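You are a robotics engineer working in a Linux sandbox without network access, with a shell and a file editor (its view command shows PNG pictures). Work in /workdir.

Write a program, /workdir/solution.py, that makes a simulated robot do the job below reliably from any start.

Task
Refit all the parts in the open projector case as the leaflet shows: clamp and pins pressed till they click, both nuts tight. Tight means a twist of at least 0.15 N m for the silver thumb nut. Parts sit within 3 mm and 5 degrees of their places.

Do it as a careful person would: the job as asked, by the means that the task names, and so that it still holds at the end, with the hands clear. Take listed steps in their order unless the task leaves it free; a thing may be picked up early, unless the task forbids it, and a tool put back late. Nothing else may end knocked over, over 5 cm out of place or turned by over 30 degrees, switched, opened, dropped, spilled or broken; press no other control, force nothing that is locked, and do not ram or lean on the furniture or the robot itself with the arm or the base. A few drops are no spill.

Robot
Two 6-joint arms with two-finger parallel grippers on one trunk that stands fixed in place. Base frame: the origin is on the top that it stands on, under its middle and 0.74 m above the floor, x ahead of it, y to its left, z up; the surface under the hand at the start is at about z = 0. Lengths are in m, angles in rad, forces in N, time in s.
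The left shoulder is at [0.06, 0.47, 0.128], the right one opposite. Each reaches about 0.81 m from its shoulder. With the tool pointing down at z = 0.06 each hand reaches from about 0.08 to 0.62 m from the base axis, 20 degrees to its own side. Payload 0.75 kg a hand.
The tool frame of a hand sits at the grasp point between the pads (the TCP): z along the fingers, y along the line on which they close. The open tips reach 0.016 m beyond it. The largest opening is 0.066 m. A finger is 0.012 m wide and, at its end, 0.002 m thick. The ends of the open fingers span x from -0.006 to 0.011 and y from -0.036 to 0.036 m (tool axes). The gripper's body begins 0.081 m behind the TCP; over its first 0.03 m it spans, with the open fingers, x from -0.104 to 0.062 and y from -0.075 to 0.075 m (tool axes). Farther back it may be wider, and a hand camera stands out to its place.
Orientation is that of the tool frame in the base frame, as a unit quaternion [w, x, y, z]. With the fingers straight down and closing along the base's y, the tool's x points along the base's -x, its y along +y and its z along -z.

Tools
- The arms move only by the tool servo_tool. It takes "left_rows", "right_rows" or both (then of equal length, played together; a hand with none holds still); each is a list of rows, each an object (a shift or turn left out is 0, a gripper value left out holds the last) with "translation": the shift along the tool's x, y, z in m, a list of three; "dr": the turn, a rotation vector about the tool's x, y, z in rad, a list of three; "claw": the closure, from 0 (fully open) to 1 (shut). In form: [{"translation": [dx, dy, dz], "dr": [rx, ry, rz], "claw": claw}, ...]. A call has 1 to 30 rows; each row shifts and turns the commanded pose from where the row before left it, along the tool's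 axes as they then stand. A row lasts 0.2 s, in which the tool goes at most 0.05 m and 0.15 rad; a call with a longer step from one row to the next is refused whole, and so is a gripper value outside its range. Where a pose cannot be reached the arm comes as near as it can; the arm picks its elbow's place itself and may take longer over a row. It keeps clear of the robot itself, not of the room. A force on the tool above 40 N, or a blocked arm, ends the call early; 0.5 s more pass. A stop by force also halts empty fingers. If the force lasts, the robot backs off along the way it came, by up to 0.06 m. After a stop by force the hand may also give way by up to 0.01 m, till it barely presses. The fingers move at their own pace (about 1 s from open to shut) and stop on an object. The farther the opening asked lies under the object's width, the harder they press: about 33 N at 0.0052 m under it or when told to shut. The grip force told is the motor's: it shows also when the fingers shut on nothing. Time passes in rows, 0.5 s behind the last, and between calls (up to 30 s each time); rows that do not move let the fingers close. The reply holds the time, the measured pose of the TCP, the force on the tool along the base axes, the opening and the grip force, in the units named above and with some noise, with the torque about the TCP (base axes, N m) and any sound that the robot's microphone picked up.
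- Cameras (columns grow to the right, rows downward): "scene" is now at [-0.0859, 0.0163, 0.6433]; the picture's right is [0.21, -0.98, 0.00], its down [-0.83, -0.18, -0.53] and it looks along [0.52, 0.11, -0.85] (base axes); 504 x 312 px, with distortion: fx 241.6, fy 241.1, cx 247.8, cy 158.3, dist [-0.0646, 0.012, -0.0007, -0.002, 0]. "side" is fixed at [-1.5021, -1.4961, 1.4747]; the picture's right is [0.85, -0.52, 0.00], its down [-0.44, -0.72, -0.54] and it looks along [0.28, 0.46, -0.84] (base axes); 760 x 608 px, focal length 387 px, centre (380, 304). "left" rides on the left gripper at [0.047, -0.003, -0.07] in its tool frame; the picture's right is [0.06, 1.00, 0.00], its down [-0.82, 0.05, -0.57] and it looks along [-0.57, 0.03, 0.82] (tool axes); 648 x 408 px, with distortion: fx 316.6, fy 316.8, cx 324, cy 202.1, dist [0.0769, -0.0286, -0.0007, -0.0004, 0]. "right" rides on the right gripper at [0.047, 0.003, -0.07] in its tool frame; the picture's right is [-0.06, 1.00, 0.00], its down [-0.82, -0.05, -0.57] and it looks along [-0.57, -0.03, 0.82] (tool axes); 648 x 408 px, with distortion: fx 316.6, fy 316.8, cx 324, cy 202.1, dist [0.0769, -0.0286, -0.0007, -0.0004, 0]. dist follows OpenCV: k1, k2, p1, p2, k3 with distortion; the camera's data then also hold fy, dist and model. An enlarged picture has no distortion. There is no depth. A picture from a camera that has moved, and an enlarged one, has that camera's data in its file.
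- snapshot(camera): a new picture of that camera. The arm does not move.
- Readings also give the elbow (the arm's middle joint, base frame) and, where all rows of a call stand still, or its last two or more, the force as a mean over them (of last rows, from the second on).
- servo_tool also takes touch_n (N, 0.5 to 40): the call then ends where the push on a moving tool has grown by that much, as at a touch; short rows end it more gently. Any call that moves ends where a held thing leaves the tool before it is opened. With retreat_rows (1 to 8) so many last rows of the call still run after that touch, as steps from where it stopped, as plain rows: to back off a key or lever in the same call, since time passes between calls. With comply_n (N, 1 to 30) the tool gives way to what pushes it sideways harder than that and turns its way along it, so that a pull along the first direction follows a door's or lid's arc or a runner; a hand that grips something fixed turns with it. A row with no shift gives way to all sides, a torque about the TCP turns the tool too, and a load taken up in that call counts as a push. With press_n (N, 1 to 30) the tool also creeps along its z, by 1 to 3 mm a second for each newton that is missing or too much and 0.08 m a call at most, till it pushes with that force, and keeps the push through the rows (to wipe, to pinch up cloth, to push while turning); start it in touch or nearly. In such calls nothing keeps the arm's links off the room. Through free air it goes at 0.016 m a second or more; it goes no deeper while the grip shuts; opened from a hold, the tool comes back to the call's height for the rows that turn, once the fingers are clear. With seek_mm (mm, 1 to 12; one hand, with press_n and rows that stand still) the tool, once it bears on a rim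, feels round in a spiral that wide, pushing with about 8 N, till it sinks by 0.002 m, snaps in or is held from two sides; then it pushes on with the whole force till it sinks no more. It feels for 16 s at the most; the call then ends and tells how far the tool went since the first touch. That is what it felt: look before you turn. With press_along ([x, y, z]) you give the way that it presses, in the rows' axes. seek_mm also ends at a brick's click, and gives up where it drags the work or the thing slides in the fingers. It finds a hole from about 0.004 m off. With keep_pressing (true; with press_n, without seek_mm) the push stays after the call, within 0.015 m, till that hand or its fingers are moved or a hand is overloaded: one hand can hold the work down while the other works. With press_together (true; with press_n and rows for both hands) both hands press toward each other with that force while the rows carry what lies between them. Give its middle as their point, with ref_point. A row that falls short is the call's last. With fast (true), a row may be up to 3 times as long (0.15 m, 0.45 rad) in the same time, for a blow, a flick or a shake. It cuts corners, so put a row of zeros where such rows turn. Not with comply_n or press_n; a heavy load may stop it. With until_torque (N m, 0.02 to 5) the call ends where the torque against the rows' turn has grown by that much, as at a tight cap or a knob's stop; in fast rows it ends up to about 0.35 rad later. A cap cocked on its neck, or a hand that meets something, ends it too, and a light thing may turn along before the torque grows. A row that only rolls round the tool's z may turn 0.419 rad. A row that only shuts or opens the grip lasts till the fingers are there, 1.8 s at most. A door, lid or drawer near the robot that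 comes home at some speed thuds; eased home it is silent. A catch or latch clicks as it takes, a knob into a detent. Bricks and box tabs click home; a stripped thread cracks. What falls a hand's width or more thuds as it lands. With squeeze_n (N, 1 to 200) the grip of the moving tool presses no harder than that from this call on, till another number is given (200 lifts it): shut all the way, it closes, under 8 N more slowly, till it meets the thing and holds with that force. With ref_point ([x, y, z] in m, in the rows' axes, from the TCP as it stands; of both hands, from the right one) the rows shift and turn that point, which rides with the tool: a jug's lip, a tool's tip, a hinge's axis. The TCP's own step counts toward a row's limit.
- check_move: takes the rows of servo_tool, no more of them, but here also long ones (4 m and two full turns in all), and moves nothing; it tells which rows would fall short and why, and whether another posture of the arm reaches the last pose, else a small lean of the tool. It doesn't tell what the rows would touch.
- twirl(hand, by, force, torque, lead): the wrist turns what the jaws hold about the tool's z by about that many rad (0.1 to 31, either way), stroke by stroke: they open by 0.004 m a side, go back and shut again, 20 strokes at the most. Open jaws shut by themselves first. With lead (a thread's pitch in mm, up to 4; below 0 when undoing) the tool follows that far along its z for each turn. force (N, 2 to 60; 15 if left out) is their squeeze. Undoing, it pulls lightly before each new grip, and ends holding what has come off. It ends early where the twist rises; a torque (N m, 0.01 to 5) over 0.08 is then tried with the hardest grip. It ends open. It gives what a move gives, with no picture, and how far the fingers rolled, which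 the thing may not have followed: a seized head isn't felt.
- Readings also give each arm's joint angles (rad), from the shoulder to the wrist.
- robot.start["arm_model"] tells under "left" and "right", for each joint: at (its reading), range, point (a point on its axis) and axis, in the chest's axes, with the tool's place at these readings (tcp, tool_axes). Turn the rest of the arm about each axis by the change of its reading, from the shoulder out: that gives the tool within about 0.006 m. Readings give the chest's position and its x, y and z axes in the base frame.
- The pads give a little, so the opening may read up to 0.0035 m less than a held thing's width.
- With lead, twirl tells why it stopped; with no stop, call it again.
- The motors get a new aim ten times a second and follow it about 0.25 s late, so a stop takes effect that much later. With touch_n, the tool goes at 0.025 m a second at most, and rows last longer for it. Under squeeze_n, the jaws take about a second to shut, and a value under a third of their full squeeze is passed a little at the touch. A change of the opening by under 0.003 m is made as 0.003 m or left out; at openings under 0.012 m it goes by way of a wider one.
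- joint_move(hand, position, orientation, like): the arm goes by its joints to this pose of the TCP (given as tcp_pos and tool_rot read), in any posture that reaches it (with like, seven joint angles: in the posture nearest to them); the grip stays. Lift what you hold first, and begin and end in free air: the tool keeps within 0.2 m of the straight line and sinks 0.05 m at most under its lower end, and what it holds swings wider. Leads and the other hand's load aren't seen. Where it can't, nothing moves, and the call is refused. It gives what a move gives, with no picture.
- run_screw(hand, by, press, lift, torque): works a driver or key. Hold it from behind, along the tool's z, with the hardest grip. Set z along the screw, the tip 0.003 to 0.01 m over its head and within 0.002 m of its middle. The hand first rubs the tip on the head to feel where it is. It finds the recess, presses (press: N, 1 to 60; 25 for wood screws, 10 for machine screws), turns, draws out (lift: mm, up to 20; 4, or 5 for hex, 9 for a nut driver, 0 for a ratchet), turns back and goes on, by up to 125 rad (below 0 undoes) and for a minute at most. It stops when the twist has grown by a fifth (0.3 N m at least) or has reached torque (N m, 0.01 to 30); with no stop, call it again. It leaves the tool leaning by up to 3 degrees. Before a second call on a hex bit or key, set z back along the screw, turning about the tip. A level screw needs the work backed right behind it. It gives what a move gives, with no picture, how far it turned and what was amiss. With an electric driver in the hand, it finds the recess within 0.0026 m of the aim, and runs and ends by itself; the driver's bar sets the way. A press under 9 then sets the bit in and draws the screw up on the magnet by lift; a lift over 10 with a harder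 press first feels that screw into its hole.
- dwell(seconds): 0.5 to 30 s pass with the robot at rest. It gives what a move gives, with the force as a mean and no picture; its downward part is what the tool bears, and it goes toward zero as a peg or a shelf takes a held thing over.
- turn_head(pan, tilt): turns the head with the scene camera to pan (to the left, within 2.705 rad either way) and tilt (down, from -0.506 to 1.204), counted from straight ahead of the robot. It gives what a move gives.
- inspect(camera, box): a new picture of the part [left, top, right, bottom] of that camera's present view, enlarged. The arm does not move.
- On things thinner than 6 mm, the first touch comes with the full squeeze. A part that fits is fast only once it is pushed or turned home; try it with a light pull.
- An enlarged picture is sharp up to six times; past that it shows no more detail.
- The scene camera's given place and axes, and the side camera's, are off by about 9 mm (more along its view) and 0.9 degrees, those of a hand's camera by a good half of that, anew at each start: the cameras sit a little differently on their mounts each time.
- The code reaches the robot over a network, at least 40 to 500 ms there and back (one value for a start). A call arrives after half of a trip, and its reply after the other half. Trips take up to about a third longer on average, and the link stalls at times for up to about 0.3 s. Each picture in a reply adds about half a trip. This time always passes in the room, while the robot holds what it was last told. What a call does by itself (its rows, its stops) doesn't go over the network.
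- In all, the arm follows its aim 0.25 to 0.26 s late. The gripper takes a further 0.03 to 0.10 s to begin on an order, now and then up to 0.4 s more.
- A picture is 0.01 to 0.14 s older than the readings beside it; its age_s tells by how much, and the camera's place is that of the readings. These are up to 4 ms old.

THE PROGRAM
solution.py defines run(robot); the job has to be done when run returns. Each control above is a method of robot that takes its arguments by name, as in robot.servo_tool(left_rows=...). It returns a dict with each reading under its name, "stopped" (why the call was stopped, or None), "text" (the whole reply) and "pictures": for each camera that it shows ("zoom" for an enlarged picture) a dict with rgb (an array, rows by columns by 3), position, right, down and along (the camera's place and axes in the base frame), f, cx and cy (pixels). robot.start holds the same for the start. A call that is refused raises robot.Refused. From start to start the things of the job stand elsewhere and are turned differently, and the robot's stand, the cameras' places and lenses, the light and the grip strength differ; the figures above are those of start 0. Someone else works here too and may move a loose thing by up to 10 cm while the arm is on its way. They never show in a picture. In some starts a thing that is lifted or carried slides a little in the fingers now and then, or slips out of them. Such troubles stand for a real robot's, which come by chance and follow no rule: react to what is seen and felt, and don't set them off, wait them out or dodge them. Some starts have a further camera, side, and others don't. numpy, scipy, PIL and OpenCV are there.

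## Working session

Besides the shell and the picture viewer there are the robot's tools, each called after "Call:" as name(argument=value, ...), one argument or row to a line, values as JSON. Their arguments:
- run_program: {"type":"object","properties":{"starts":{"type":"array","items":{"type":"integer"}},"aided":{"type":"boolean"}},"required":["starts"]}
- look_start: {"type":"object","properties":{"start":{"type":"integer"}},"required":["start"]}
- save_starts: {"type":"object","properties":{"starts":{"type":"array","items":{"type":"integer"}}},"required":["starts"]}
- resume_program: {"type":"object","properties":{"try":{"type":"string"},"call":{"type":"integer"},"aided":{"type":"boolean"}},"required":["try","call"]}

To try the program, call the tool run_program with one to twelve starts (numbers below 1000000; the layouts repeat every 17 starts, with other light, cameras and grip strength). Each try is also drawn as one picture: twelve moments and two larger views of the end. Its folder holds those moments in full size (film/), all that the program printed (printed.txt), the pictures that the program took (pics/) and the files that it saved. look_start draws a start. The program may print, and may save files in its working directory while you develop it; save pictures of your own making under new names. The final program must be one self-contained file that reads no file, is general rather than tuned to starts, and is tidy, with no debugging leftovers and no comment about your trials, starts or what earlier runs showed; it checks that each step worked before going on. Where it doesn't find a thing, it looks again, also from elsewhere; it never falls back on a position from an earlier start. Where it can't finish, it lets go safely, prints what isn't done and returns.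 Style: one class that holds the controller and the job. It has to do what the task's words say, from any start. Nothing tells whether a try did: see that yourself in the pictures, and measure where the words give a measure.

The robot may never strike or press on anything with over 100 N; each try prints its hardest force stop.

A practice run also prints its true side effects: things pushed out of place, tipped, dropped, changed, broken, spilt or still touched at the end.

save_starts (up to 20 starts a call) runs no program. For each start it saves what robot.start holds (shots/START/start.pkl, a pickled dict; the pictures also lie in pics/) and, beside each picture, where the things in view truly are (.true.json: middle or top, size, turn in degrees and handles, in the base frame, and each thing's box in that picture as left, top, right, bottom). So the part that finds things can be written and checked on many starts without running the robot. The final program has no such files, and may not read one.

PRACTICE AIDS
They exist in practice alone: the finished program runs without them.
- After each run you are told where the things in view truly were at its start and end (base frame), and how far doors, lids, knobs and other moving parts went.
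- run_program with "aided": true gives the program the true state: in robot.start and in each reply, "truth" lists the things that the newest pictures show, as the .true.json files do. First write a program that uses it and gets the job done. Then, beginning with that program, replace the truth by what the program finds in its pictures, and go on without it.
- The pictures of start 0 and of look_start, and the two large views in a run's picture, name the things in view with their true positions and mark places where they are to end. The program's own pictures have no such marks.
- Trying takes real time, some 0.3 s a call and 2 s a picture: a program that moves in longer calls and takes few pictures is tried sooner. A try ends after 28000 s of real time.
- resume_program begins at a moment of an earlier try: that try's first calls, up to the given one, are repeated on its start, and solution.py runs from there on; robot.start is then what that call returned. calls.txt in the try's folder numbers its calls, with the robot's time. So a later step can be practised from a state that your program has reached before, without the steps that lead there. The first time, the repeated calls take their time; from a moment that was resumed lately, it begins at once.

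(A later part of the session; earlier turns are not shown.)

```bash
cd /workdir/dev; sed -n 1,270p job4.py
```

```text
    # ------------------------------------------------------------ handling a part

    def look_at(self, arm, part, mm, degrees):
        """Measures a part that this arm does not hold with its camera. Tells whether it was there."""
        kind, T = part.kind, part.T
        view = self.hand_view(arm, apply(T, kind.model.corners))
        under = self.drawing(view, [part])
        covariance = upright_spread(T, mm, degrees, kind.model.middle)
        found = judge(view, kind.model, T, covariance, under, (24, 14, 8, 5, 4))
        if found.quality < 0.55:
            middle = apply(T, kind.model.middle)
            rests = [shift(*middle) @ turn('z', a) @ shift(*-middle) @ T for a in range(-24, 25, 6)]
            tries = search(view, kind.model, rests, pixels(view, [middle]), 70, 1.0)
            found = max([found] + best_fits(view, kind.model, tries, under, 2, mm, degrees), key=lambda f: f.quality)
        part.quality = found.quality
        if found.quality < 0.33:
            return False
        lies = self.other(arm).part is not part and not part.done
        part.T = (self.rested(view, kind, found, under) if lies else found).T
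        return True

    def look_at_load(self, arm, case=None):
        """Measures how a part sits in the hand, with the hand's camera and the scene camera. It is taken to have
        kept nearly still unless the pictures clearly say otherwise. Tells how well it was seen."""
        part, tool = arm.part, tool_at(arm, arm.q)
        model, T = part.kind.model, tool @ arm.hold
        views = [self.hand_view(arm, apply(T, model.corners)), self.scene_view(apply(T, model.corners))]
        views[1].doubt = 1.5
        if case is not None:
            views[1].T, views[1].doubt = case @ inverse(self.case.T) @ views[1].T, 0.6
        unders = [self.drawing(view, [part]) for view in views]

        def refined(start, mm, degrees, reaches):
            A = adjoint(inverse(start) @ tool @ shift(*TIP))
            return fit(views, model, start, A @ spread(mm, degrees) @ A.T, reaches, unders, rough=0.25)

        firm = refined(T, (0.6, 0.4, 0.6), (1, 1, 0.7), (12, 6, 4))
        loose = refined(T, (4, 0.5, 4), (2, 10, 1.5), (24, 14, 8, 5, 4))
        if max(firm.score, loose.score) < 0.55:
            slips = [shift(0, 0, -drop) @ tool @ shift(*TIP) @ turn('y', a) @ shift(*-TIP) @ arm.hold
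                     for drop in (0, 4) for a in range(-48, 49, 12)]
            loose = max([loose] + [refined(slip, (4, 0.5, 4), (2, 10, 1.5), (24, 12, 6, 4)) for slip in slips],
                        key=lambda f: f.score * min(1, f.count / max(firm.count, 1)) ** 0.5)
        found = loose if loose.score > firm.score + 0.015 else firm
        arm.hold, part.T = inverse(tool) @ found.T, found.T
        return found.score

    def confirm(self, arm, part, point):
        """Makes sure that a part, and that point of it, are still about where they were."""
        before = apply(part.T, point)
        if not self.look_at(arm, part, 3, 5):
            self.doubt(part)
            raise Trouble(f'the {part.name} is not where it was')
        if np.linalg.norm(apply(part.T, point) - before) > 12:
            raise Trouble(f'the {part.name} has moved')

    def close_in(self, part, step):
        """Brings the open hand around a part, looking on the way, and shuts it."""
        arm, grasp = step.arm, step.grasp
        part.T = step.P
        for back in (22, 8):
            self.confirm(arm, part, grasp.middle)
            self.settle(arm, part.T @ grasp.T @ shift(0, 0, -back), 1.2, pace=12)
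        self.slide(arm, part.T @ grasp.T, 4, free=False)
        short = self.miss(arm, part.T @ grasp.T)[2]
        if abs(short) > 2:
            self.slide(arm, shift(0, 0, 0.8 * short) @ part.T @ grasp.T, 4, free=False)
        self.servo(arm, [{'claw': 1.0}])
        self.servo(arm, [{}, {}])
        if not max(grasp.width - 4.5, 0.6) < arm.gap < grasp.width + 3:
            grasp.cost += 3
            self.open_to(arm, step.gap)
            self.slide(arm, part.T @ grasp.T @ shift(0, 0, -HOVER), 12)
            self.doubt(part)
            raise Trouble(f'the fingers did not get the {part.name}')
        hold = inverse(tool_at(arm, arm.q)) @ part.T
        middle, axis = apply(hold, grasp.middle), hold[:3, :3] @ grasp.axis
        square = pose(rotation_of(np.cross(axis, Y) * np.sign(axis[1])))
        arm.part, arm.width, arm.grip = part, grasp.width, arm.gap
        arm.hold = shift(*middle * (1, 0, 1)) @ square @ shift(*-middle) @ hold

    def forget(self, part):
        part.T, part.done, part.pending = None, False, None

    def doubt(self, part):
        """Notes that a loose part may not be where it seemed to be."""
        if all(arm.part is not part for arm in self.arms):
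            self.phantoms.append((part.kind, apply(part.T, part.kind.model.middle)))
            self.forget(part)

    def pick_up(self, part, step):
        arm = step.arm
        self.park(self.other(arm))
        self.open_to(arm, step.gap)
        self.travel(arm, self.reach(arm, step.T @ shift(0, 0, -HOVER), margin=0))
        self.close_in(part, step)
        self.slide(arm, shift(0, 0, HOVER) @ tool_at(arm, arm.q), 12)
        self.check_grip(arm)
        self.look_at_load(arm)

    def holds(self, arm):
        return arm.gap > max(arm.grip - 2.5, 0.6 * arm.grip)

    def check_grip(self, arm):
        if not self.holds(arm):
            raise Trouble(f'the {arm.part.name} has slipped out')

    def let_go(self, arm, gap, away, **options):
        """Opens the hand and draws it back to the pose `away`."""
        arm.part = None
        self.open_to(arm, gap)
        self.slide(arm, away, 10, early=1, **options)

    def put_down(self, part, step):
        arm = step.arm
        self.park(self.other(arm))
        self.travel(arm, self.reach(arm, shift(0, 0, step.lift) @ step.T, margin=0))
        self.check_grip(arm)
        self.look_at_load(arm)
        T = step.P @ inverse(arm.hold)
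        self.settle(arm, shift(0, 0, 7) @ T, 1.5, pace=12)
        self.slide(arm, shift(0, 0, -1.5) @ T, 3, free=False)
        self.let_go(arm, step.gap + 6, shift(0, 0, step.lift) @ T)
        part.T = step.P
        if not self.look_at(arm, part, 2, 4):
            self.forget(part)

    def drag(self, part, step):
        arm, middle, before = step.arm, part.kind.model.middle, part.T
        self.park(self.other(arm))
        self.open_to(arm, 40)
        self.travel(arm, self.reach(arm, shift(0, 0, 35) @ step.T, margin=0))
        self.confirm(arm, part, middle)
        off = apply(part.T, middle) - apply(before, middle)
        self.open_to(arm, 0)
        self.settle(arm, shift(*off + 6 * Z) @ step.T, 2, pace=12)
        path = [self.reach(arm, shift(*off - min(2 * k, 7) * Z) @ T, arm.q, 0)
                for k, T in enumerate([step.T] * 5 + step.stroke)]
        self.run_through(arm, [arm.q] + [q for q in path if q is not None], free=False)
        self.slide(arm, shift(0, 0, 35) @ tool_at(arm, arm.q), 10)
        self.forget(part)

    def hand_over(self, part, step):
        taker, giver = step.arm, self.other(step.arm)
        self.park(taker)
        self.travel(giver, self.reach(giver, step.giving, margin=0))
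        self.check_grip(giver)
        before = giver.hold
        self.look_at_load(giver)
        giver.hold = giver.hold @ inverse(step.giving @ before) @ step.P
        step.P = part.T = tool_at(giver, giver.q) @ giver.hold
        hover = self.reach(taker, step.P @ step.grasp.T @ shift(0, 0, -HOVER), margin=0)
        if hover is None or angle(step.P @ step.grasp.T, step.T) > 12:
            raise Trouble(f'the {part.name} has turned in the fingers')
        self.open_to(taker, step.gap)
        self.travel(taker, hover)
        self.close_in(part, step)
        self.let_go(giver, step.release, tool_at(giver, giver.q) @ shift(0, 0, -HOVER))
        self.park(giver)
        self.check_grip(taker)
        self.look_at_load(taker)

    # ------------------------------------------------------------ fitting a part in

    def take_aim(self, arm, step):
        """Measures the case and the held part. Gives the tool's pose with the part in its place."""
        self.check_grip(arm)
        case = self.sight_case(self.hand_view(arm))
        self.look_at_load(arm, case)
        place = step.P if case is None else case @ inverse(self.case.T) @ step.P
        return place @ inverse(arm.hold)

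    def fit_in(self, part, step):
        arm, kind = step.arm, part.kind
        self.park(self.other(arm))
        self.travel(arm, self.reach(arm, shift(0, 0, step.lift) @ step.T, margin=0))
        T = self.take_aim(arm, step)
        if angle(T, step.T) > 6 or np.linalg.norm(T[:3, 3] - step.T[:3, 3]) > 8:
            return
        foot = apply(arm.hold, kind.model.middle * (1, 1, 0) + kind.model.corners.min(0) * Z)
        self.settle(arm, shift(0, 0, kind.entry + 9) @ T, 1.0, foot, 10)
        for attempt in range(4):
            T, self.heard = self.take_aim(arm, step), ''
            self.settle(arm, shift(0, 0, kind.entry + 3) @ T, 0.7, foot, 3)
            if self.insert(arm, T, kind, foot):
                break
            self.slide(arm, shift(0, 0, kind.entry + 9) @ T, 5)
        else:
            self.slide(arm, shift(0, 0, step.lift) @ T, 10)
            raise Trouble(f'the {part.name} does not go in')
        arm.part, part.T = None, step.P
        if kind.fixing == 'thread':
            step.action, part.pending = self.screw_down, step
        else:
            part.done = True
            self.let_go(arm, step.gap, shift(0, 0, step.lift) @ tool_at(arm, arm.q))
            if not kind.fixing or (kind.fixing == 'friction' and not self.push_in(arm, part)):
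                self.check_place(arm, part)

    def insert(self, arm, T, kind, foot):
        """Tells whether the held part went in, with a click if it is of that kind."""
        try:
            if not self.lower(arm, T, kind, foot):
                return False
            if kind.fixing in ('click', 'friction'):
                self.press_home(arm, T, foot)
        except Trouble:
            if not (kind.fixing == 'click' and self.clicked()):
                raise
        return kind.fixing != 'click' or self.clicked()

    def lower(self, arm, T, kind, foot):
        """Feels the held part into its guides with a light push, and shifts it about where it sticks too early.
        Tells whether it went in."""
        lowest, stuck, centre, drift, aside = np.inf, 0, np.zeros(3), np.zeros(3), np.zeros(3)
        for _ in range(70):
            place = -self.miss(arm, T, foot)
            if place[2] < lowest - 0.7:
                centre = place * (1, 1, 0) if stuck > 2 else centre
                lowest, stuck = place[2], 0
            else:
                stuck += 1
            inside = place[2] < (kind.entry - 2.5 if kind.fixing else 2.5)
            if self.clicked() or place[2] < -1.5 or (inside and stuck > 1) or stuck > 22:
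                return inside or self.clicked()
            drift = np.clip(drift + 0.4 * (place - centre - aside) * (1, 1, 0), -1.5, 1.5)
            aside = 0.62 * np.sqrt(max(stuck - 1, 0)) * np.array([np.cos(0.9 * stuck), np.sin(0.9 * stuck), 0])
            self.slide(arm, shift(*centre + aside - drift + (place[2] - 3.2) * Z) @ T, 3, free=False, early=1)
        return False

    def press_home(self, arm, T, point):
        """Presses down, harder whenever the tool sinks no more, till there is a click or the push is at its limit.
        Gives how high the tool then stands above T."""
        force, height = 6, -self.miss(arm, T, point)[2]
        while force < 34 and height > -6 and not self.clicked():
            push = self.bear_down(arm, T, force, point)[f'{arm.hand}_ft_force'][2]
            before, height = height, -self.miss(arm, T, point)[2]
            force = 34 if push > 32 else force + 4 * (before - height < 0.8)
        self.bear_down(arm, T, 0, point)
        return -self.miss(arm, T, point)[2]

    def push_in(self, arm, part):
        """Pushes on the top of a part that sits tight in its guides, with the shut fingertips. Tells whether it
        then stands as low as it should."""
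        case, hover = self.sight_case(self.hand_view(arm)), tool_at(arm, arm.q)
        top = apply((self.case.T if case is None else case) @ part.place, part.kind.model.corners.max(0) * Z)
        corners = self.finger.model.corners * (1, 0, 1)
        heights = apply(hover, corners)[:, 2]
        tip = corners[heights < heights.min() + 1].mean(0)
        T, self.heard = shift(*top - apply(hover, tip)) @ hover, ''
        self.open_to(arm, 0)
        self.settle(arm, shift(0, 0, 8) @ T, 0.8, tip)
        height = self.press_home(arm, T, tip)
        self.slide(arm, hover, 10, early=1)
        self.open_to(arm, 40)
        return abs(height) < 2.5

    def clicked(self):
        return 'snap' in self.heard or 'click' in self.heard

    def screw_down(self, part, step):
        """Runs a nut that sits on its stud down the thread, stroke by stroke, and tightens it well over
        the need. If that is in doubt, or comes sooner than the thread lets expect, a second grip has to show it too."""
        arm, limit, tight = step.arm, 0.1, 0
        self.open_to(arm, step.gap + 2)
        if np.linalg.norm(self.miss(arm, step.T)) > 30:
            self.park(self.other(arm))
            self.travel(arm, self.reach(arm, shift(0, 0, step.lift) @ step.T, margin=0))
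        for stroke in range(20):
```

```bash
cd /workdir/dev; sed -n 270,520p job4.py
```

```text
        for stroke in range(20):
            if not tight:
                self.grip_nut(part, step)
                if stroke == 0:
                    self.bear_down(arm, tool_at(arm, arm.q), 0.5, TIP * Z)
                by = 2.7 - arm.q[5] * arm.signs[5]
                if not self.roll(arm, by, 0.2 if stroke < 6 else 0.1, until_torque=limit)['stopped']:
                    continue
            self.grip_nut(part, step)
            twist = self.tighten(arm)
            tight = tight + 1 + (stroke > 5 and twist > 0.25) if twist > 0.2 else 0
            limit += 0.02 * (not tight)
            if tight > 1:
                break
        part.done, part.pending = tight > 1, None if tight > 1 else step
        self.let_go(arm, step.gap, shift(0, 0, step.lift) @ tool_at(arm, arm.q))
        if not part.done:
            raise Trouble(f'the {part.name} does not get tight')

    def grip_nut(self, part, step):
        """Turns the open hand back, centres it on a nut that sits on its stud, and shuts it."""
        arm, place = step.arm, self.case.T @ part.place

        def centred():
            upright = levelled(tool_at(arm, arm.q) @ DOWN, 0) @ DOWN
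            return pose(upright[:3, :3], np.r_[part.T[:2, 3], place[2, 3] + TIP[2] + 10])

        def on_stud():
            part.T = shift(*part.T[:2, 3], place[2, 3] + 3)
            return self.look_at(arm, part, 3, 1.5) and np.linalg.norm((part.T - place)[:2, 3]) < 10

        self.open_to(arm, step.gap + 2)
        miss = self.miss(arm, centred(), TIP * Z)
        if np.hypot(*miss[:2]) > 3.5 and miss[2] > -12:
            self.settle(arm, centred(), 2, TIP * Z)
        self.roll(arm, -2.7 - arm.q[5] * arm.signs[5], 0.41)
        if not on_stud():
            part.T = place
        self.settle(arm, centred(), 0.8, TIP * Z)
        self.relax(arm)
        self.servo(arm, [{'claw': 1.0}])
        if not 20 < arm.gap < 28:
            self.let_go(arm, step.gap + 10, shift(0, 0, step.lift) @ tool_at(arm, arm.q))
            if not on_stud():
                self.forget(part)
            raise Trouble(f'the fingers did not get the {part.name}')

    def tighten(self, arm):
        """Turns a nut on slowly while it stays between the pads. Gives the twist that it has borne."""
        start, gap, twists, most = tool_at(arm, arm.q), arm.gap, [0.0] * 2, 0.0
        while len(twists) < 32 and most < 0.25 and arm.gap > gap - 0.8 \
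                and np.linalg.norm(self.miss(arm, start, TIP * Z)) < 2.5:
            twists.append(self.roll(arm, 0.022, 0.03)[f'{arm.hand}_moment'] @ -tool_at(arm, arm.q)[:3, 2])
            most = max(most, np.mean(twists[-3:]))
        return most

    def check_place(self, arm, part):
        """Makes sure, with the hand's camera and the scene camera, that a part sits in its place."""
        case = self.sight_case(self.hand_view(arm))
        case, model = self.case.T if case is None else case, part.kind.model
        corners = apply(part.T, model.corners)
        views = [self.hand_view(arm, corners), self.scene_view(corners)]
        views[0].T, views[0].doubt, views[1].doubt = self.case.T @ inverse(case) @ views[0].T, 0.5, 0.6
        unders = [self.drawing(view, [part]) for view in views]

        def refined(start, mm, degrees, reaches):
            return fit(views, model, start, upright_spread(start, mm, degrees, model.middle), reaches, unders, rough=0.25)

        firm = refined(part.T, (0.5, 0.5, 0.3), 1, (8, 5, 4))
        fits = [refined(shift(0, 0, up) @ part.T, 3, 6, (24, 14, 8, 5, 4)) for up in (4, part.kind.entry)]
        fits = [found for found in fits if (apply(found.T, model.middle) - apply(part.T, model.middle))[2] > 1]
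        loose = max(fits + [refined(part.T, (3, 3, 0.3), (1, 1, 6), (24, 14, 8, 5, 4))], key=lambda f: f.score)
        found = loose if loose.score > firm.score + 0.04 else firm
        off = np.linalg.norm(apply(found.T, model.middle) - apply(part.T, model.middle))
        tilt = np.degrees(np.arccos(min(1, found.T[:3, 2] @ part.T[:3, 2]))) if part.kind.round else angle(found.T, part.T)
        if found.score < 0.35:
            self.forget(part)
        elif off > 2.7 or tilt > 4.5:
            part.T, part.done = found.T, False
        return found.score, off, tilt

    # ------------------------------------------------------------ looking again

    def track_case(self, view):
        """Follows the case, and the parts in it, if it has been moved."""
        fitted = [part for part in self.parts if part.done or part.pending]
        found = judge(view, self.case.model, self.case.T, spread((3, 3, 0.1), (0.02, 0.02, 1)),
                      self.drawing(view, [self.case]), (10, 5, 3))
        if found.score < 0.45:
            under = self.drawing(view, [self.case, *fitted])
            near = np.linalg.norm(ground_of(view) - self.case.T[:3, 3], axis=-1) < 300
            found = max([found] + find_board(view, self.case.model, FLOOR, near, under), key=lambda f: f.score)
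        move = levelled(found.T, FLOOR) @ inverse(self.case.T)
        corners = apply(self.case.T, self.case.model.corners)
        if found.score > 0.4 and np.abs(apply(move, corners) - corners).max() > 1.0:
            for thing in (self.case, *fitted):
                thing.T = move @ thing.T

    def look_round(self, wanted):
        """Checks all that the scene camera sees, and searches ever harder till the wanted parts are found."""
        for arm in self.arms:
            self.park(arm)
        view = self.whole_view()
        self.track_case(view)
        for part in self.parts:
            if part.T is not None and not part.done and not part.pending:
                model = part.kind.model
                found = judge(view, model, part.T, spread(2, 3), self.drawing(view, [part]), (6, 4, 3))
                moved_by = np.linalg.norm(apply(found.T, model.middle) - apply(part.T, model.middle))
                if found.share > 0.5 and (found.quality < 0.3 or moved_by > 2.5):
                    self.forget(part)
        views = [view]

        def missing():
            for part, twin in itertools.combinations(self.parts, 2):
                if part.kind is twin.kind and part.T is None and not twin.done:
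                    part.T, twin.T = twin.T, None
            return any(part.T is None for part in wanted)

        for effort in (0, 1, 2):
            if effort < 2 or missing():
                self.find_parts(view, self.parts, effort)
        for arm in self.arms:
            for q in self.lookouts(arm, view) if missing() else ():
                self.travel(arm, q)
                views.append(self.hand_view(arm))
                for effort in (0, 1, 2):
                    self.find_parts(views[-1], self.parts, effort)
                if not missing():
                    break
            self.park(arm)
        if missing():
            self.phantoms.clear()
            self.find_parts(view, wanted, 3)
        self.mark_strange(view)

    def lookouts(self, arm, overview):
        """Joint readings from which a hand's camera sees its side of the table, first what the scene camera misses."""
        grid = np.array(list(itertools.product(range(40, 760, 30), range(-440, 720, 30), [5])), float)
        grid = grid[self.on_table(grid, 20) & (grid[:, 1] * np.sign(arm.shoulder[1]) > -60)]
        drawn, uv = self.drawing(overview), pixels(overview, grid)
        u, v = np.clip(uv, 0, overview.size - 1).astype(int).T
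        worth = 1 + 8.0 * ((drawn.face[v, u] > 0) | (np.abs(uv - np.c_[u, v]).max(1) > 1))
        points, options = self.obstacles(arm=self.other(arm)), []
        for _ in range(3000):
            q = self.viewpoint(arm, grid[self.random.integers(len(grid))], (240, 340), 40)
            if q is not None and len(options) < 80 and self.room(arm, q, arm.gap, points, 50) >= 50:
                p = apply(inverse(tool_at(arm, q) @ mount_of(arm)), grid)
                options.append((q, (np.abs(p[:, 0]) < 0.8 * p[:, 2]) & (np.abs(p[:, 1] + 0.3 * p[:, 2]) < 0.26 * p[:, 2])
                                & (np.linalg.norm(p, axis=1) < 430)))
        for _ in range(min(10, len(options))):
            q, seen = max(options, key=lambda option: worth[option[1]].sum())
            worth[seen] *= 0.15
            yield q

    # ------------------------------------------------------------ the job

    def get_ready(self):
        for arm in self.arms[::-1]:
            if tool_at(arm, arm.q)[2, 3] < 190:
                self.slide(arm, shift(0, 0, 200 - tool_at(arm, arm.q)[2, 3]) @ tool_at(arm, arm.q), 30)
            self.park(arm)
        if self.case.T is None:
            self.survey()
        for arm in self.arms[::-1]:
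            self.calibrate_arm(arm)
        if any(part.T is None for part in self.parts):
            self.look_round(self.parts)
        return True

    def regroup(self):
        """After a trouble: notes a lost part, and takes the hands out of tight places."""
        for arm in self.arms:
            self.servo(arm, [{}])
            if arm.part and not self.holds(arm):
                part, arm.part = arm.part, None
                if self.other(arm).part is not part:
                    self.forget(part)
            T, points = tool_at(arm, arm.q), self.obstacles(arm=self.other(arm))
            if self.room(arm, arm.q, arm.gap, points, 10, load=True) < 10:
                ways = [shift(0, 0, 45) @ T] + ([] if arm.part else [T @ shift(0, 0, -45)])
                ways = [(self.room(arm, q, arm.gap, points, 30, load=True), k) for k, way in enumerate(ways)
                        for q in [self.reach(arm, way, arm.q, 0)] if q is not None]
                if ways:
                    self.slide(arm, T @ shift(0, 0, -45) if max(ways)[1] else shift(0, 0, 45) @ T, 8, early=1)

    def advance(self, part):
        """Takes the next step with a part."""
        if part.T is None:
            self.look_round([part])
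        if part.T is None:
            raise Trouble(f'the {part.name} is not to be found')
        self.track_case(self.scene_view(apply(self.case.T, self.case.model.corners)))
        step = part.pending or self.plan(part)
        if step is None:
            self.doubt(part)
            raise Trouble(f'there is no way to bring the {part.name} to its place')
        step.action(part, step)
        return part.done

    def withdraw(self):
        """Puts down what the hands still hold, and takes them out of the way."""
        for arm in self.arms:
            step = arm.part and self.shedding(arm, self.obstacles([arm.part]))
            if step:
                self.put_down(arm.part, step)
        for arm in self.arms:
            self.park(arm)
        return True

    def persist(self, action, patience):
        """Repeats an action till it tells that it is done. Tells whether it came to that."""
        troubled = False
        for _ in range(3 * patience):
            try:
                if troubled:
                    self.regroup()
                troubled = False
                if action():
                    return True
            except (Trouble, self.robot.Refused) as trouble:
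                self.complain(trouble)
                troubled, patience = True, patience - 1
                if not patience:
                    break
        return False

    def complain(self, trouble):
        print(f'Trouble: {trouble}.')

    def work(self):
        if self.persist(self.get_ready, 3):
            for part in self.parts:
                if not self.persist(partial(self.advance, part), 8):
                    break
        self.persist(self.withdraw, 3)
        undone = [part.name for part in self.parts if not part.done]
        print('Not fitted: ' + ', '.join(undone) + '.' if undone else 'All parts are fitted.')


def run(robot):
    Refitter(robot).work()
```

```bash
cd /workdir/dev; cat parts.py; cat ed.py sum.sh tr.sh st.py mo.py fz.py cnt.py e2.txt
```

```text
from scenery import *


# ---------------------------------------------------------------- solids, for keeping things apart

def solid_of(shape):
    """The convex hulls of a shape's pieces, as (low corner, high corner, planes)."""
    hulls = [ConvexHull(corners) for corners, _, _ in shape]
    return [(hull.min_bound, hull.max_bound, np.unique(hull.equations.round(5), axis=0)) for hull in hulls]


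def distance(solid, points, most):
    """How far points, given in a solid's frame, stay out of it; `most` at the most."""
    for low, high, planes in solid:
        near = points[((points > low - most) & (points < high + most)).all(1)]
        if len(near):
            most = min(most, (near @ planes[:, :3].T + planes[:, 3]).max(1).min())
    return most


def thinned(points, spacing):
    return points[np.unique(np.floor(points / spacing) @ (1e8, 1e4, 1), return_index=True)[1]]


def cloud_of(model, spacing):
    """Points all over a model's surface."""
    points = [model.corners, model.points[model.sharp]]
    for face, normal in zip(model.faces, model.normals):
        corners = model.corners[face]
        if normal.any():
            along = unit(corners[1] - corners[0])
            axes = np.array([along, np.cross(normal, along)])
            flat = ((corners - corners[0]) @ axes.T).astype(np.float32)
            grid = itertools.product(*(np.arange(a + spacing / 2, b, spacing) for a, b in zip(flat.min(0), flat.max(0))))
            points += [[corners[0] + p @ axes] for p in grid if cv2.pointPolygonTest(flat, p, False) > 0]
    points = np.concatenate(points)
    return np.r_[thinned(points, spacing / 2), thinned(model.corners, spacing / 4)]


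# ---------------------------------------------------------------- what there is to know of each part

X, Y, Z = np.eye(3)
SIDES = (-Z, X, -X, Y, -Y, Z)


class Thing(Record):
    """A record that is equal only to itself."""
    __eq__, __ne__, __hash__ = object.__eq__, object.__ne__, object.__hash__


def lying(model, down):
    """The pose in which a model rests on the table with about this direction down."""
    planes = ConvexHull(model.corners).equations
    plane = planes[(planes[:, :3] @ unit(down)).argmax()]
    axis = np.cross(plane[:3], -Z)
    axis = unit(axis) if np.linalg.norm(axis) > 1e-6 else X
    return pose(rotation_of(axis * np.arccos(np.clip(-plane[2], -1, 1))), (0, 0, -plane[3]))


def symmetries_of(middle, **folds):
    """The turns about its middle that leave a part looking the same."""
    turns = [[turn(axis, 360 * k / fold) for k in range(fold)] for axis, fold in folds.items()]
    return [shift(*middle) @ np.linalg.multi_dot([np.eye(4), np.eye(4), *each]) @ shift(*-middle)
            for each in itertools.product(*turns)]


def kind_of(shape, cue, downs, grips, entry, **folds):
    """A kind of part. `cue` is its most telling colour; `downs` are the directions that may point down as it lies,
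    the usual one first; `entry` is how deep it goes into its guides. A grip is (middle, closing direction, width,
    how far the fingertips pass the middle, drawback)."""
    model = build(shape, 0.7)
    return Thing(model=model, cue=model.palette[cue], rests=[lying(model, down) for down in downs], grips=grips,
                  entry=entry, symmetries=symmetries_of(model.middle, **folds), cloud=cloud_of(model, 3.0),
                  solid=solid_of(shape), grain=min(2.5, model.radius / 12),
                  round=folds.get('z', 1) > 4, grasps={}, fixing=None)


def flat_grips(width, length, height, depth=5):
    """Grips for a plate: by its faces along the top, and across its edges for when it has fallen over."""
    grips = [((0, y, height - 6), X, width, depth, abs(y) / 30) for y in (0, -16, 16)]
    past = width / 2 - 1
    return grips + [((0, y, height / 2), Z, height, past, 1) for y in (-14, 14)] + [((0, 0, 16), Y, length, past, 2)]


def catalogue():
    """The parts in the leaflet's order, each (name, kind, place in the case)."""
    def plate(*colours):
        return kind_of(plate_shape(*colours), 0, (-Z, X, Y), flat_grips(6, 58, 52), 22, z=2, x=2)

    funnel = kind_of(funnel_shape(), 1, (-Z, X, (-1, 0, -0.1), (0, 1, 0.2), (0, -1, 0.2), (-0.2, 0, 1)),
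                     [((0, 0, 32), X, 44, 5, 0), ((18, 0, 34), Y, 51, 5, 2), ((0, 0, 4), Y, 52, 2, 3)], 10)
    lamp = kind_of(lamp_shape(), 0, SIDES, [((0, 0, 34), Y, 52, 5, 0), ((0, 0, 16), Y, 52, 5, 1),
                                            ((0, 0, 44), X, 29, 2, 1), ((0, 0, 25), Z, 50, 5, 2)], 12)
    barrel = kind_of(barrel_shape(), 0, (-Z, X, -X, Z, Y, -Y), [((0, y, 29), axis, 46, 7, abs(y + 42) / 20 + cost)
                     for y in (-42, -25, -62) for axis, cost in ((X, 0), (Z, 1))], 18)
    mirror = kind_of(mirror_shape(), 0, (-Z, X, -X, Y), flat_grips(6, 72, 52)[:-1], 22, x=2)
    clamp = kind_of(clamp_shape(), 0, (Y, -Z, Z, X), [((x, 0, 57), Y, 16, 3, abs(x) / 15) for x in (0, -16, 16)]
                    + [((27.5, 0, z), X, 5, 4, 0) for z in (14, 32)] + [((27.5, 0, 16), Y, 16, 4, 1)]
                    + [((x, 0, 56.6), Z, 9, 4, 0.5) for x in (0, 14)], 12, z=2)
    fan = kind_of(fan_shape(), 0, (-Z, X), [((0, 0, 34), Y, 50, 5, 0), ((0, 16, 43), X, 15, 4, 0.5),
                                            ((0, 0, 14), Y, 50, 5, 1)], 18, z=2, x=4)
    sieve = kind_of(filter_shape(), 0, (-Z, X, Y), flat_grips(8, 52, 50), 20, z=2, x=2)
    power = kind_of(power_shape(), 0, ((-1, 0, -0.2), (1, 0, -0.3), -Z, (-1, -0.5, 0.3), (1, 0.5, 0.2)),
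                    [((0, y, 46), X, 4, 5, abs(y) / 30) for y in (0, -17, 17)]
                    + [((0, y, 26), Z, 52, 3, 0.5) for y in (0, -17, 17)]
                    + [((0, 0, z), Y, 58, 3, 1) for z in (12, 24)] + [((0, 0, 9), X, 8, 4, 1)], 16)
    speaker = kind_of(speaker_shape(), 0, (-Z, Z, X), [((0, 0, 15.5), X, 36, 4, 0), ((0, 0, 6), X, 36, 3, 1),
                                                       ((0, 0, 12), Z, 23, 5, 2)], 9, z=24)
    board = kind_of(board_shape(), 0, (-Z, (0, 0.8, 0.7), (0.4, 0, 1), Z),
                    [((0, 0, 11), Y, 24, 4, 0), ((0, 0, 11), X, 24, 4, 0.3), ((30, 0, 1), Y, 52, 3, 3),
                     ((39, 14, 1), Z, 2, 4, 3)], 7, z=2)
    pin = kind_of(pin_shape(), 0, (X, Z), [((0, 0, 8), X, 13.4, 4, 0), ((0, 0, -8.5), X, 4.6, 4.5, 0.5),
                                           ((0, 0, 2.5), Z, 25, 3, 4)], 10, z=24)
    cover = kind_of(cover_shape(), 0, (-Z, (0, 0.3, 1)), [((x, 0, 11), Y, 10, 5, abs(x) / 15) for x in (0, -18, 18)]
                    + [((x, 48, 1.2), Z, 2.5, 5, 3) for x in (-25, 25)] + [((0, 0, 11), X, 59, 4, 4)], 15, z=2)
    nut = kind_of(nut_shape(), 0, (-Z, Z, X), [((0, 0, 11), X, 24.4, 3.5, 0), ((0, 0, 8), Z, 16, 5, 2)], 13, z=24)
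    clamp.fixing, sieve.fixing, pin.fixing, nut.fixing = 'click', 'friction', 'click', 'thread'
    parts = [('funnel', funnel, -87, 55, 0, 0), ('lamp block', lamp, -133, 55, 0, 0),
             ('blue lens', plate((44, 72, 130)), -45, 55, 0, 0), ('red glass', plate((160, 40, 29)), -21, 55, 0, 0),
             ('green panel', plate((48, 110, 52), (38, 36, 30)), 3, 55, 0, 0),
             ('yellow lens', plate((185, 138, 22)), 27, 55, 0, 0), ('lens barrel', barrel, 100, -22, 0, 0),
             ('mirror', mirror, 100, 55, 0, 45), ('clamp', clamp, 100, -75, 0, 0), ('fan', fan, -112, -18, 0, 0),
             ('filter', sieve, -145, -18, 0, 0), ('power board', power, -5, -94, 0, 90),
             ('first speaker', speaker, -131, -85, 0, 0), ('second speaker', speaker, -78, -85, 0, 0),
             ('main board', board, -5, -46, 19.8, 0), ('first pin', pin, -41, -46, 21.6, 0),
             ('second pin', pin, 31, -46, 21.6, 0), ('cover', cover, -9, 55, 53, 0),
             ('first nut', nut, -9, 8, 55.5, 0), ('second nut', nut, -9, 102, 55.5, 0)]
    return [Thing(name=name, kind=kind, place=shift(x, y, z) @ turn('z', yaw), T=None, done=False, pending=None)
            for name, kind, x, y, z, yaw in parts]
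def sub(f,*pairs):
    s=open('/workdir/dev/'+f).read()
    for a,b in zip(pairs[::2],pairs[1::2]):
        assert s.count(a)==1,(f,s.count(a),a[:60]); s=s.replace(a,b)
    open('/workdir/dev/'+f,'w').write(s)
def between(f,a,b,new):
    s=open('/workdir/dev/'+f).read(); i=s.index(a); j=s.index(b,i+1) if b else len(s); open('/workdir/dev/'+f,'w').write(s[:i]+new+s[j:])
#!/bin/bash
# short account of a run: one line a part
for d in /workdir/runs/$1*; do echo "== $(basename $d)"; python - $d/trace.txt <<'PY'
import sys,re
line=''; odd=False
for l in open(sys.argv[1]):
    w=l.split()
    if len(w)<3: continue
    if w[2]=='PLAN':
        m=re.search(r"\('(\w+)', '(\w)",l); line+=' %s:%s'%(w[0],dict(pick_up='p',put_down='d',hand_over='h',fit_in='f',push_in='u').get(m[1],m[1])+m[2].upper() if m else 'NONE')
    elif w[2]=='PLACED':
        m=re.search(r'PLACED (.*) (True|False) \[(.*)\]',l); sc,off,tilt=map(float,m[3].split(',')); ok=m[2]=='True'
        if odd or not ok or off>1.2 or tilt>2.5 or sc<.45 or len(sys.argv)>2: print(line,'->',m[1],'' if ok else 'NOT IN',m[3])
        line=''; odd=False
    elif w[2] in('TROUBLE','LOOK','LOOKED','CASE','REFUSED','NOTE') or 'Error' in l or 'Trouble:' in l: line+=' ['+' '.join(w[:1]+w[2:])[:110]+']'; odd=True
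print(line,'| end',l.split()[:2])
PY
done
#!/bin/bash
# tr.sh RUN FROM TO : compact trace
awk -v a=$2 -v b=$3 '$1>=a && $1<=b' /workdir/runs/$1/trace.txt | grep -v "STATE" | sed 's/\. servo //; s/cam moved.*rest//; s/\[ */[/g; s/  */ /g; s/ g [0-9.]*//' | awk '{if($3=="miss"||$3=="bear"){$1="";$2="";sub(/deg.*/,"");printf " |%s", $0} else {$2=""; printf "\n%s", $0}}' | cut -c1-${4:-130}; echo
import pickle,glob,sys
import core
from core import *
np.set_printoptions(precision=1,suppress=True,linewidth=200)
def rdir(run): return glob.glob(f'/workdir/runs/{run}*')[0] if '_' not in str(run) else f'/workdir/runs/{run}'
def job(run,n=None):
    import __main__
    fs=sorted(int(f.split('_')[-1][:-4]) for f in glob.glob(rdir(run)+'/state_*.pkl')); k=fs[-1] if n is None else max(f for f in fs if f<=n)
    state=pickle.load(open(f'{rdir(run)}/state_{k}.pkl','rb')); J=Refitter(Record(start=state['start'],Refused=Exception))
    for p,d in zip(J.parts,state["parts"]): vars(p).update(d)
    for a,(d,k,T) in zip(J.arms,state['arms']): vars(a).update(d); a.part,a.foot.T=None if k is None else J.parts[k],T
    for t,T in zip((J.case,J.leaflet,J.rack,J.mat),state['things']): t.T=T
    vars(J).update(state['rest']); return J
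def view(run,n,arm=None):
    png,f,c,T,cast=pickle.load(open(f'{rdir(run)}/ov/{n}.pkl','rb')); v=make_view(cv2.imdecode(png,1),f,c,T,cast); v.arm=arm; return v
def brief(T):
    s=step_of(T); return '%s %s'%(s[:3],np.degrees(s[3:]))
import sys,glob,cv2,numpy as np
run,cols,w=sys.argv[1],int(sys.argv[2]),int(sys.argv[3])
d=glob.glob(f'/workdir/runs/{run}*')[0]
fs=[f for a in sys.argv[4:] for f in sorted(glob.glob(f'{d}/ov/{a}.jpg') or glob.glob(f'{d}/ov/{a}[a-z]*.jpg') or glob.glob(f'{d}/{a}'),key=lambda f:(len(f),f))]
ims=[cv2.resize(cv2.imread(f),(w,int(w*.63)),interpolation=cv2.INTER_AREA) for f in fs]
while len(ims)%cols: ims.append(np.zeros_like(ims[0]))
cv2.imwrite('/workdir/v/a.png',np.vstack([np.hstack(ims[i:i+cols]) for i in range(0,len(ims),cols)])); print(len(fs))
import sys,re,glob
name=sys.argv[1]
for pat in sys.argv[2:]:
  for d in sorted(glob.glob(f'/workdir/runs/{pat}*')):
    on=False; out=''; n=0
    for l in open(d+'/trace.txt'):
        if ' PLAN ' in l or 'PLACED' in l or 'TROUBLE' in l:
            if on and out: print(d[14:],head,out[:int(170)],'...' if len(out)>170 else '')
            on=f"PLAN {name} ('fit_in'" in l; out=''
            if on: head=re.search(r"'(left|right)'",l)[1][0]+' t'+re.search(r"tilt (\d+)",l)[1]+' g'+l.split("'gap', ")[1][:2]; z0=None; loads=0
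        elif on and ' load ' in l: loads+=1
        elif on and loads==2 and 'servo' in l:
            v=[float(x) for x in re.findall(r'-?\d+\.\d*',l.split('[',1)[1])[:6]]
            z0=z0 or v[2]; out+=' %.0f/%.0f'%(z0-v[2],v[5])
import sys,re,glob,collections
T=collections.defaultdict(lambda: collections.defaultdict(int)); runs=[d for pat in sys.argv[1:] for d in sorted(glob.glob(f'/workdir/runs/{pat}*'))]
for d in runs:
    on=None
    for l in open(d+'/trace.txt'):
        if ' PLAN ' in l or 'PLACED' in l or 'TROUBLE' in l or 'squeeze_n' in l:
            m=re.search(r"PLAN (.*) \('fit_in'",l); on=m and m[1]; loads=0
        elif on and ' load ' in l: loads+=1
        elif on and loads>=2 and 'servo' in l: T[on][d]+=1
print(' '*14,*['%4s'%d.split('start')[1] for d in runs])
for n in T: print(n.ljust(14),*['%4d'%T[n][d] for d in runs])
RESUME = None


def main(job):
    arm = job.arms[1]
    for k in (6, 17, 14, 12):
        part = job.parts[k]
        cloud, middle = apply(part.T, part.kind.cloud), apply(part.T, part.kind.model.middle)
        facing = turn('z', np.degrees(np.arctan2(*(middle - arm.shoulder)[1::-1])))
        move, tilt = -50 * facing[:3, 0], 45 if k == 6 else 35
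        tip, rise = np.r_[middle[:2], cloud[:, 2].max() + 6], 6
        stroke = [shift(*move * share) @ facing @ turn('y', rise * share - tilt) @ DOWN @ shift(*-TIP) for share in np.linspace(0, 1, 21)]
        while job.hand_room(shift(*tip) @ stroke[0], 0, cloud, 1) > 0 and tip[2] > 2:
            tip[2] -= 1
        stroke = [shift(*tip) @ T for T in stroke]
        say('DRAG', part.name, move)
        try:
            job.drag(part, Record(arm=arm, T=stroke[0], stroke=stroke, move=move))
        except Exception as e:
            say('TROUBLE', repr(e))
    job.park(arm)
```

```bash
cd /workdir/dev; python fz.py clamp 026 025; python fz.py "first pin" 026; python fz.py filter 026; ./tr.sh 026_start2 622 700 150 | grep -E "bear|TROUBLE|PLACED" | head -40
```

```text
026_start2 l t0 g23  0/2 0/-1 1/0 4/2 6/3 6/3 8/3 10/3 12/2 13/2 14/2 15/10 15/12 15/10 15/12 15/18 16/18 16/6 16/0 -45/-4 
026_start3 l t1 g23  0/1 4/1 8/3 12/1 14/9 14/12 14/13 14/12 14/14 15/15 15/0 15/-0 -46/-4 
026_start5 l t2 g23  0/2 2/2 5/2 9/2 12/3 14/5 15/12 15/11 15/13 15/16 15/18 16/25 16/3 16/-0 -41/-3 
026_start6 l t1 g23  0/1 2/-0 2/1 6/1 8/3 11/3 12/3 12/3 13/3 13/2 13/4 16/3 16/7 17/13 18/17 17/-1 18/0 -41/-4 
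026_start7 l t1 g23  0/2 4/2 6/3 10/3 13/2 14/9 15/13 15/11 14/9 15/15 16/15 16/6 16/1 -47/-4 
026_start8 l t22 g23  0/-0 -1/-0 -3/-1 -3/-2 -2/0 -2/1 0/1 1/5 3/2 2/1 6/1 6/-1 5/-1 10/5 10/10 10/17 10/22 10/23 12/26 12/28 23/28 23/4 -6/-4 
026_start3 l t0 g20  0/3 1/13 2/15 2/12 2/13 2/11 2/9 2/10 2/13 1/14 1/12 1/14 1/2 2/10 2/7 3/3 4/7 5/9 5/11 6/12 6/12 6/12 6/14 7/15 7/16 7/20 11/16 12/-7 11/-1 -30/-4 
026_start5 l t1 g20  0/2 3/2 5/5 6/5 7/6 8/6 8/7 9/8 10/10 10/12 10/12 10/9 14/8 14/8 14/-1 -26/-4 
026_start6 l t1 g20  0/2 3/3 7/4 8/6 9/8 10/11 10/11 10/11 11/10 12/10 13/11 15/12 15/-4 15/-2 -26/-4 
026_start2 l t1 g15  0/2 1/2 2/3 2/2 2/1 5/2 7/7 8/6 8/6 9/7 10/9 12/12 13/12 15/13 17/12 18/13 18/12 22/14 24/18 24/21 25/22 25/28 25/32 24/-4 
026_start2 l t0 g15  0/-12 -0/-13 -1/-11 -0/-11 -2/-11 -1/-7 1/-6 2/-7 3/-6 4/-7 6/-6 6/-6 7/-6 10/-6 11/-8 11/-5 15/-8 17/-6 19/-6 21/-6 22/-7 23/-0 23/5 23/-1 23/2 23/5 24/14 24/12 26/18 2 ...
026_start3 l t0 g59  0/2 3/3 6/2 8/4 10/5 12/3 13/5 15/6 16/6 17/3 19/5 22/5 24/6 24/10 24/11 24/11 24/18 24/18 24/22 24/26 24/30 25/36 24/-1 24/-0 -13/-4 -14/-2 -7/2 -1/1 3/6 3/13 4/17 4/21 ...
026_start5 l t23 g59  0/3 4/2 7/2 8/8 8/8 9/5 9/8 10/7 10/10 12/15 12/16 14/15 15/15 16/15 18/14 19/15 20/15 22/15 23/16 23/16 24/24 24/30 26/32 26/34 26/0 26/2 -31/-4 -33/-3 -8/3 -7/-0 -7/-1 ...
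026_start6 l t23 g15  0/2 1/-0 0/-1 1/-2 5/2 6/6 7/7 8/8 8/7 8/6 10/8 11/10 14/10 18/10 22/10 23/20 23/21 23/28 23/34 22/-1 22/-0 -18/-3 -19/-3 3/2 5/3 8/4 10/3 11/12 11/14 12/20 11/29 12/32  ...
026_start7 l t1 g15  0/-0 1/2 1/2 1/0 3/2 5/2 7/4 8/4 10/5 11/6 12/6 14/6 15/7 16/7 18/6 19/6 21/5 21/6 22/5 23/7 23/7 23/8 23/11 23/15 23/17 23/21 23/24 23/29 23/-3 22/-1 -22/-3 -23/-2 5/3  ...
641  l 1 [412.6 119.4 79.8] F [4.2 -3. 7.1] gap 6.8 |  bear 6 [0.1 0.4 -14.2]
642  l 1 [412.3 119.4 79.1] F [3.1 -3. 9.3] gap 6.8 |  bear 6 [0.4 0.4 -13.5]
643  l 1 [412.3 119.4 76.5] F [1. -1.6 11.5] gap 6.8 |  bear 10 [0.4 0.3 -11. ]
644  l 1 [412.3 119.1 75.6] F [2.1 -2.1 12.2] gap 6.8 |  bear 10 [0.4 0.6 -10.1]
645  l 1 [412.2 119.3 74.3] F [3.2 -3.5 13.1] gap 6.8 |  bear 10 [0.5 0.4 -8.8]
646  l 1 [412.5 119.3 72.2] F [2.7 -1.9 12.3] gap 6.8 |  bear 10 [0.2 0.4 -6.7]
647  l 1 [412.5 119. 70.8] F [2.9 -3.2 12.7] gap 6.8 |  bear 10 [0.1 0.7 -5.3]
648  l 1 [412.5 119.1 70.6] F [2.3 -2.2 11.5] gap 6.8 |  bear 10 [0.1 0.6 -5.1]
649  l 1 [412.1 119.2 66.8] F [5.6 -4.3 14. ] gap 6.8 |  bear 14 [0.5 0.4 -1.3]
650  l 1 [412. 119.4 64.5] F [5.7 -3.2 17.9] gap 6.8 |  bear 14 [0.6 0.2 1. ]
651  l 1 [412. 119.5 64.5] F [3.4 -2. 21.4] gap 6.8 |  bear 14 [0.7 0.2 1. ]
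652  l 1 [411.9 119.5 64.4] F [0.9 0.8 22.2] gap 6.8 |  bear 18 [0.7 0.2 1.1]
653  l 1 [411.9 119.4 64.4] F [1.1 0.4 27.5] gap 6.8 |  bear 22 [0.7 0.3 1.1]
654  l 1 [411.9 119.4 64.3] F [3.1 -2. 31.7] gap 6.8 |  bear 26 [0.7 0.3 1.2]
655  TROUBLE the left arm was stopped: stopped in row 1 (left hand): the force on the tool passed its limit at 40 N (the readings are from after the s
697  l 1 [402.4 108.3 68.1] F [-1.1 1.6 1.5] Mz -0.21 gap 6.9 |  bear 6 [10.2 10.9 -2.9]
698  l 1 [402.4 108.3 68. ] F [1.3 -1. 5.1] Mz -0.21 gap 6.9 |  bear 10 [10.2 10.9 -2.8]
699  l 1 [402.4 108.3 67.8] F [4. -2.6 14.4] Mz -0.17 gap 6.9 |  bear 14 [10.1 10.9 -2.6]
700  l 1 [402.3 108.3 67.6] F [0.4 0.9 12.5] Mz -0.18 gap 6.9 |  bear 18 [10.1 11.1 -2.4]
```

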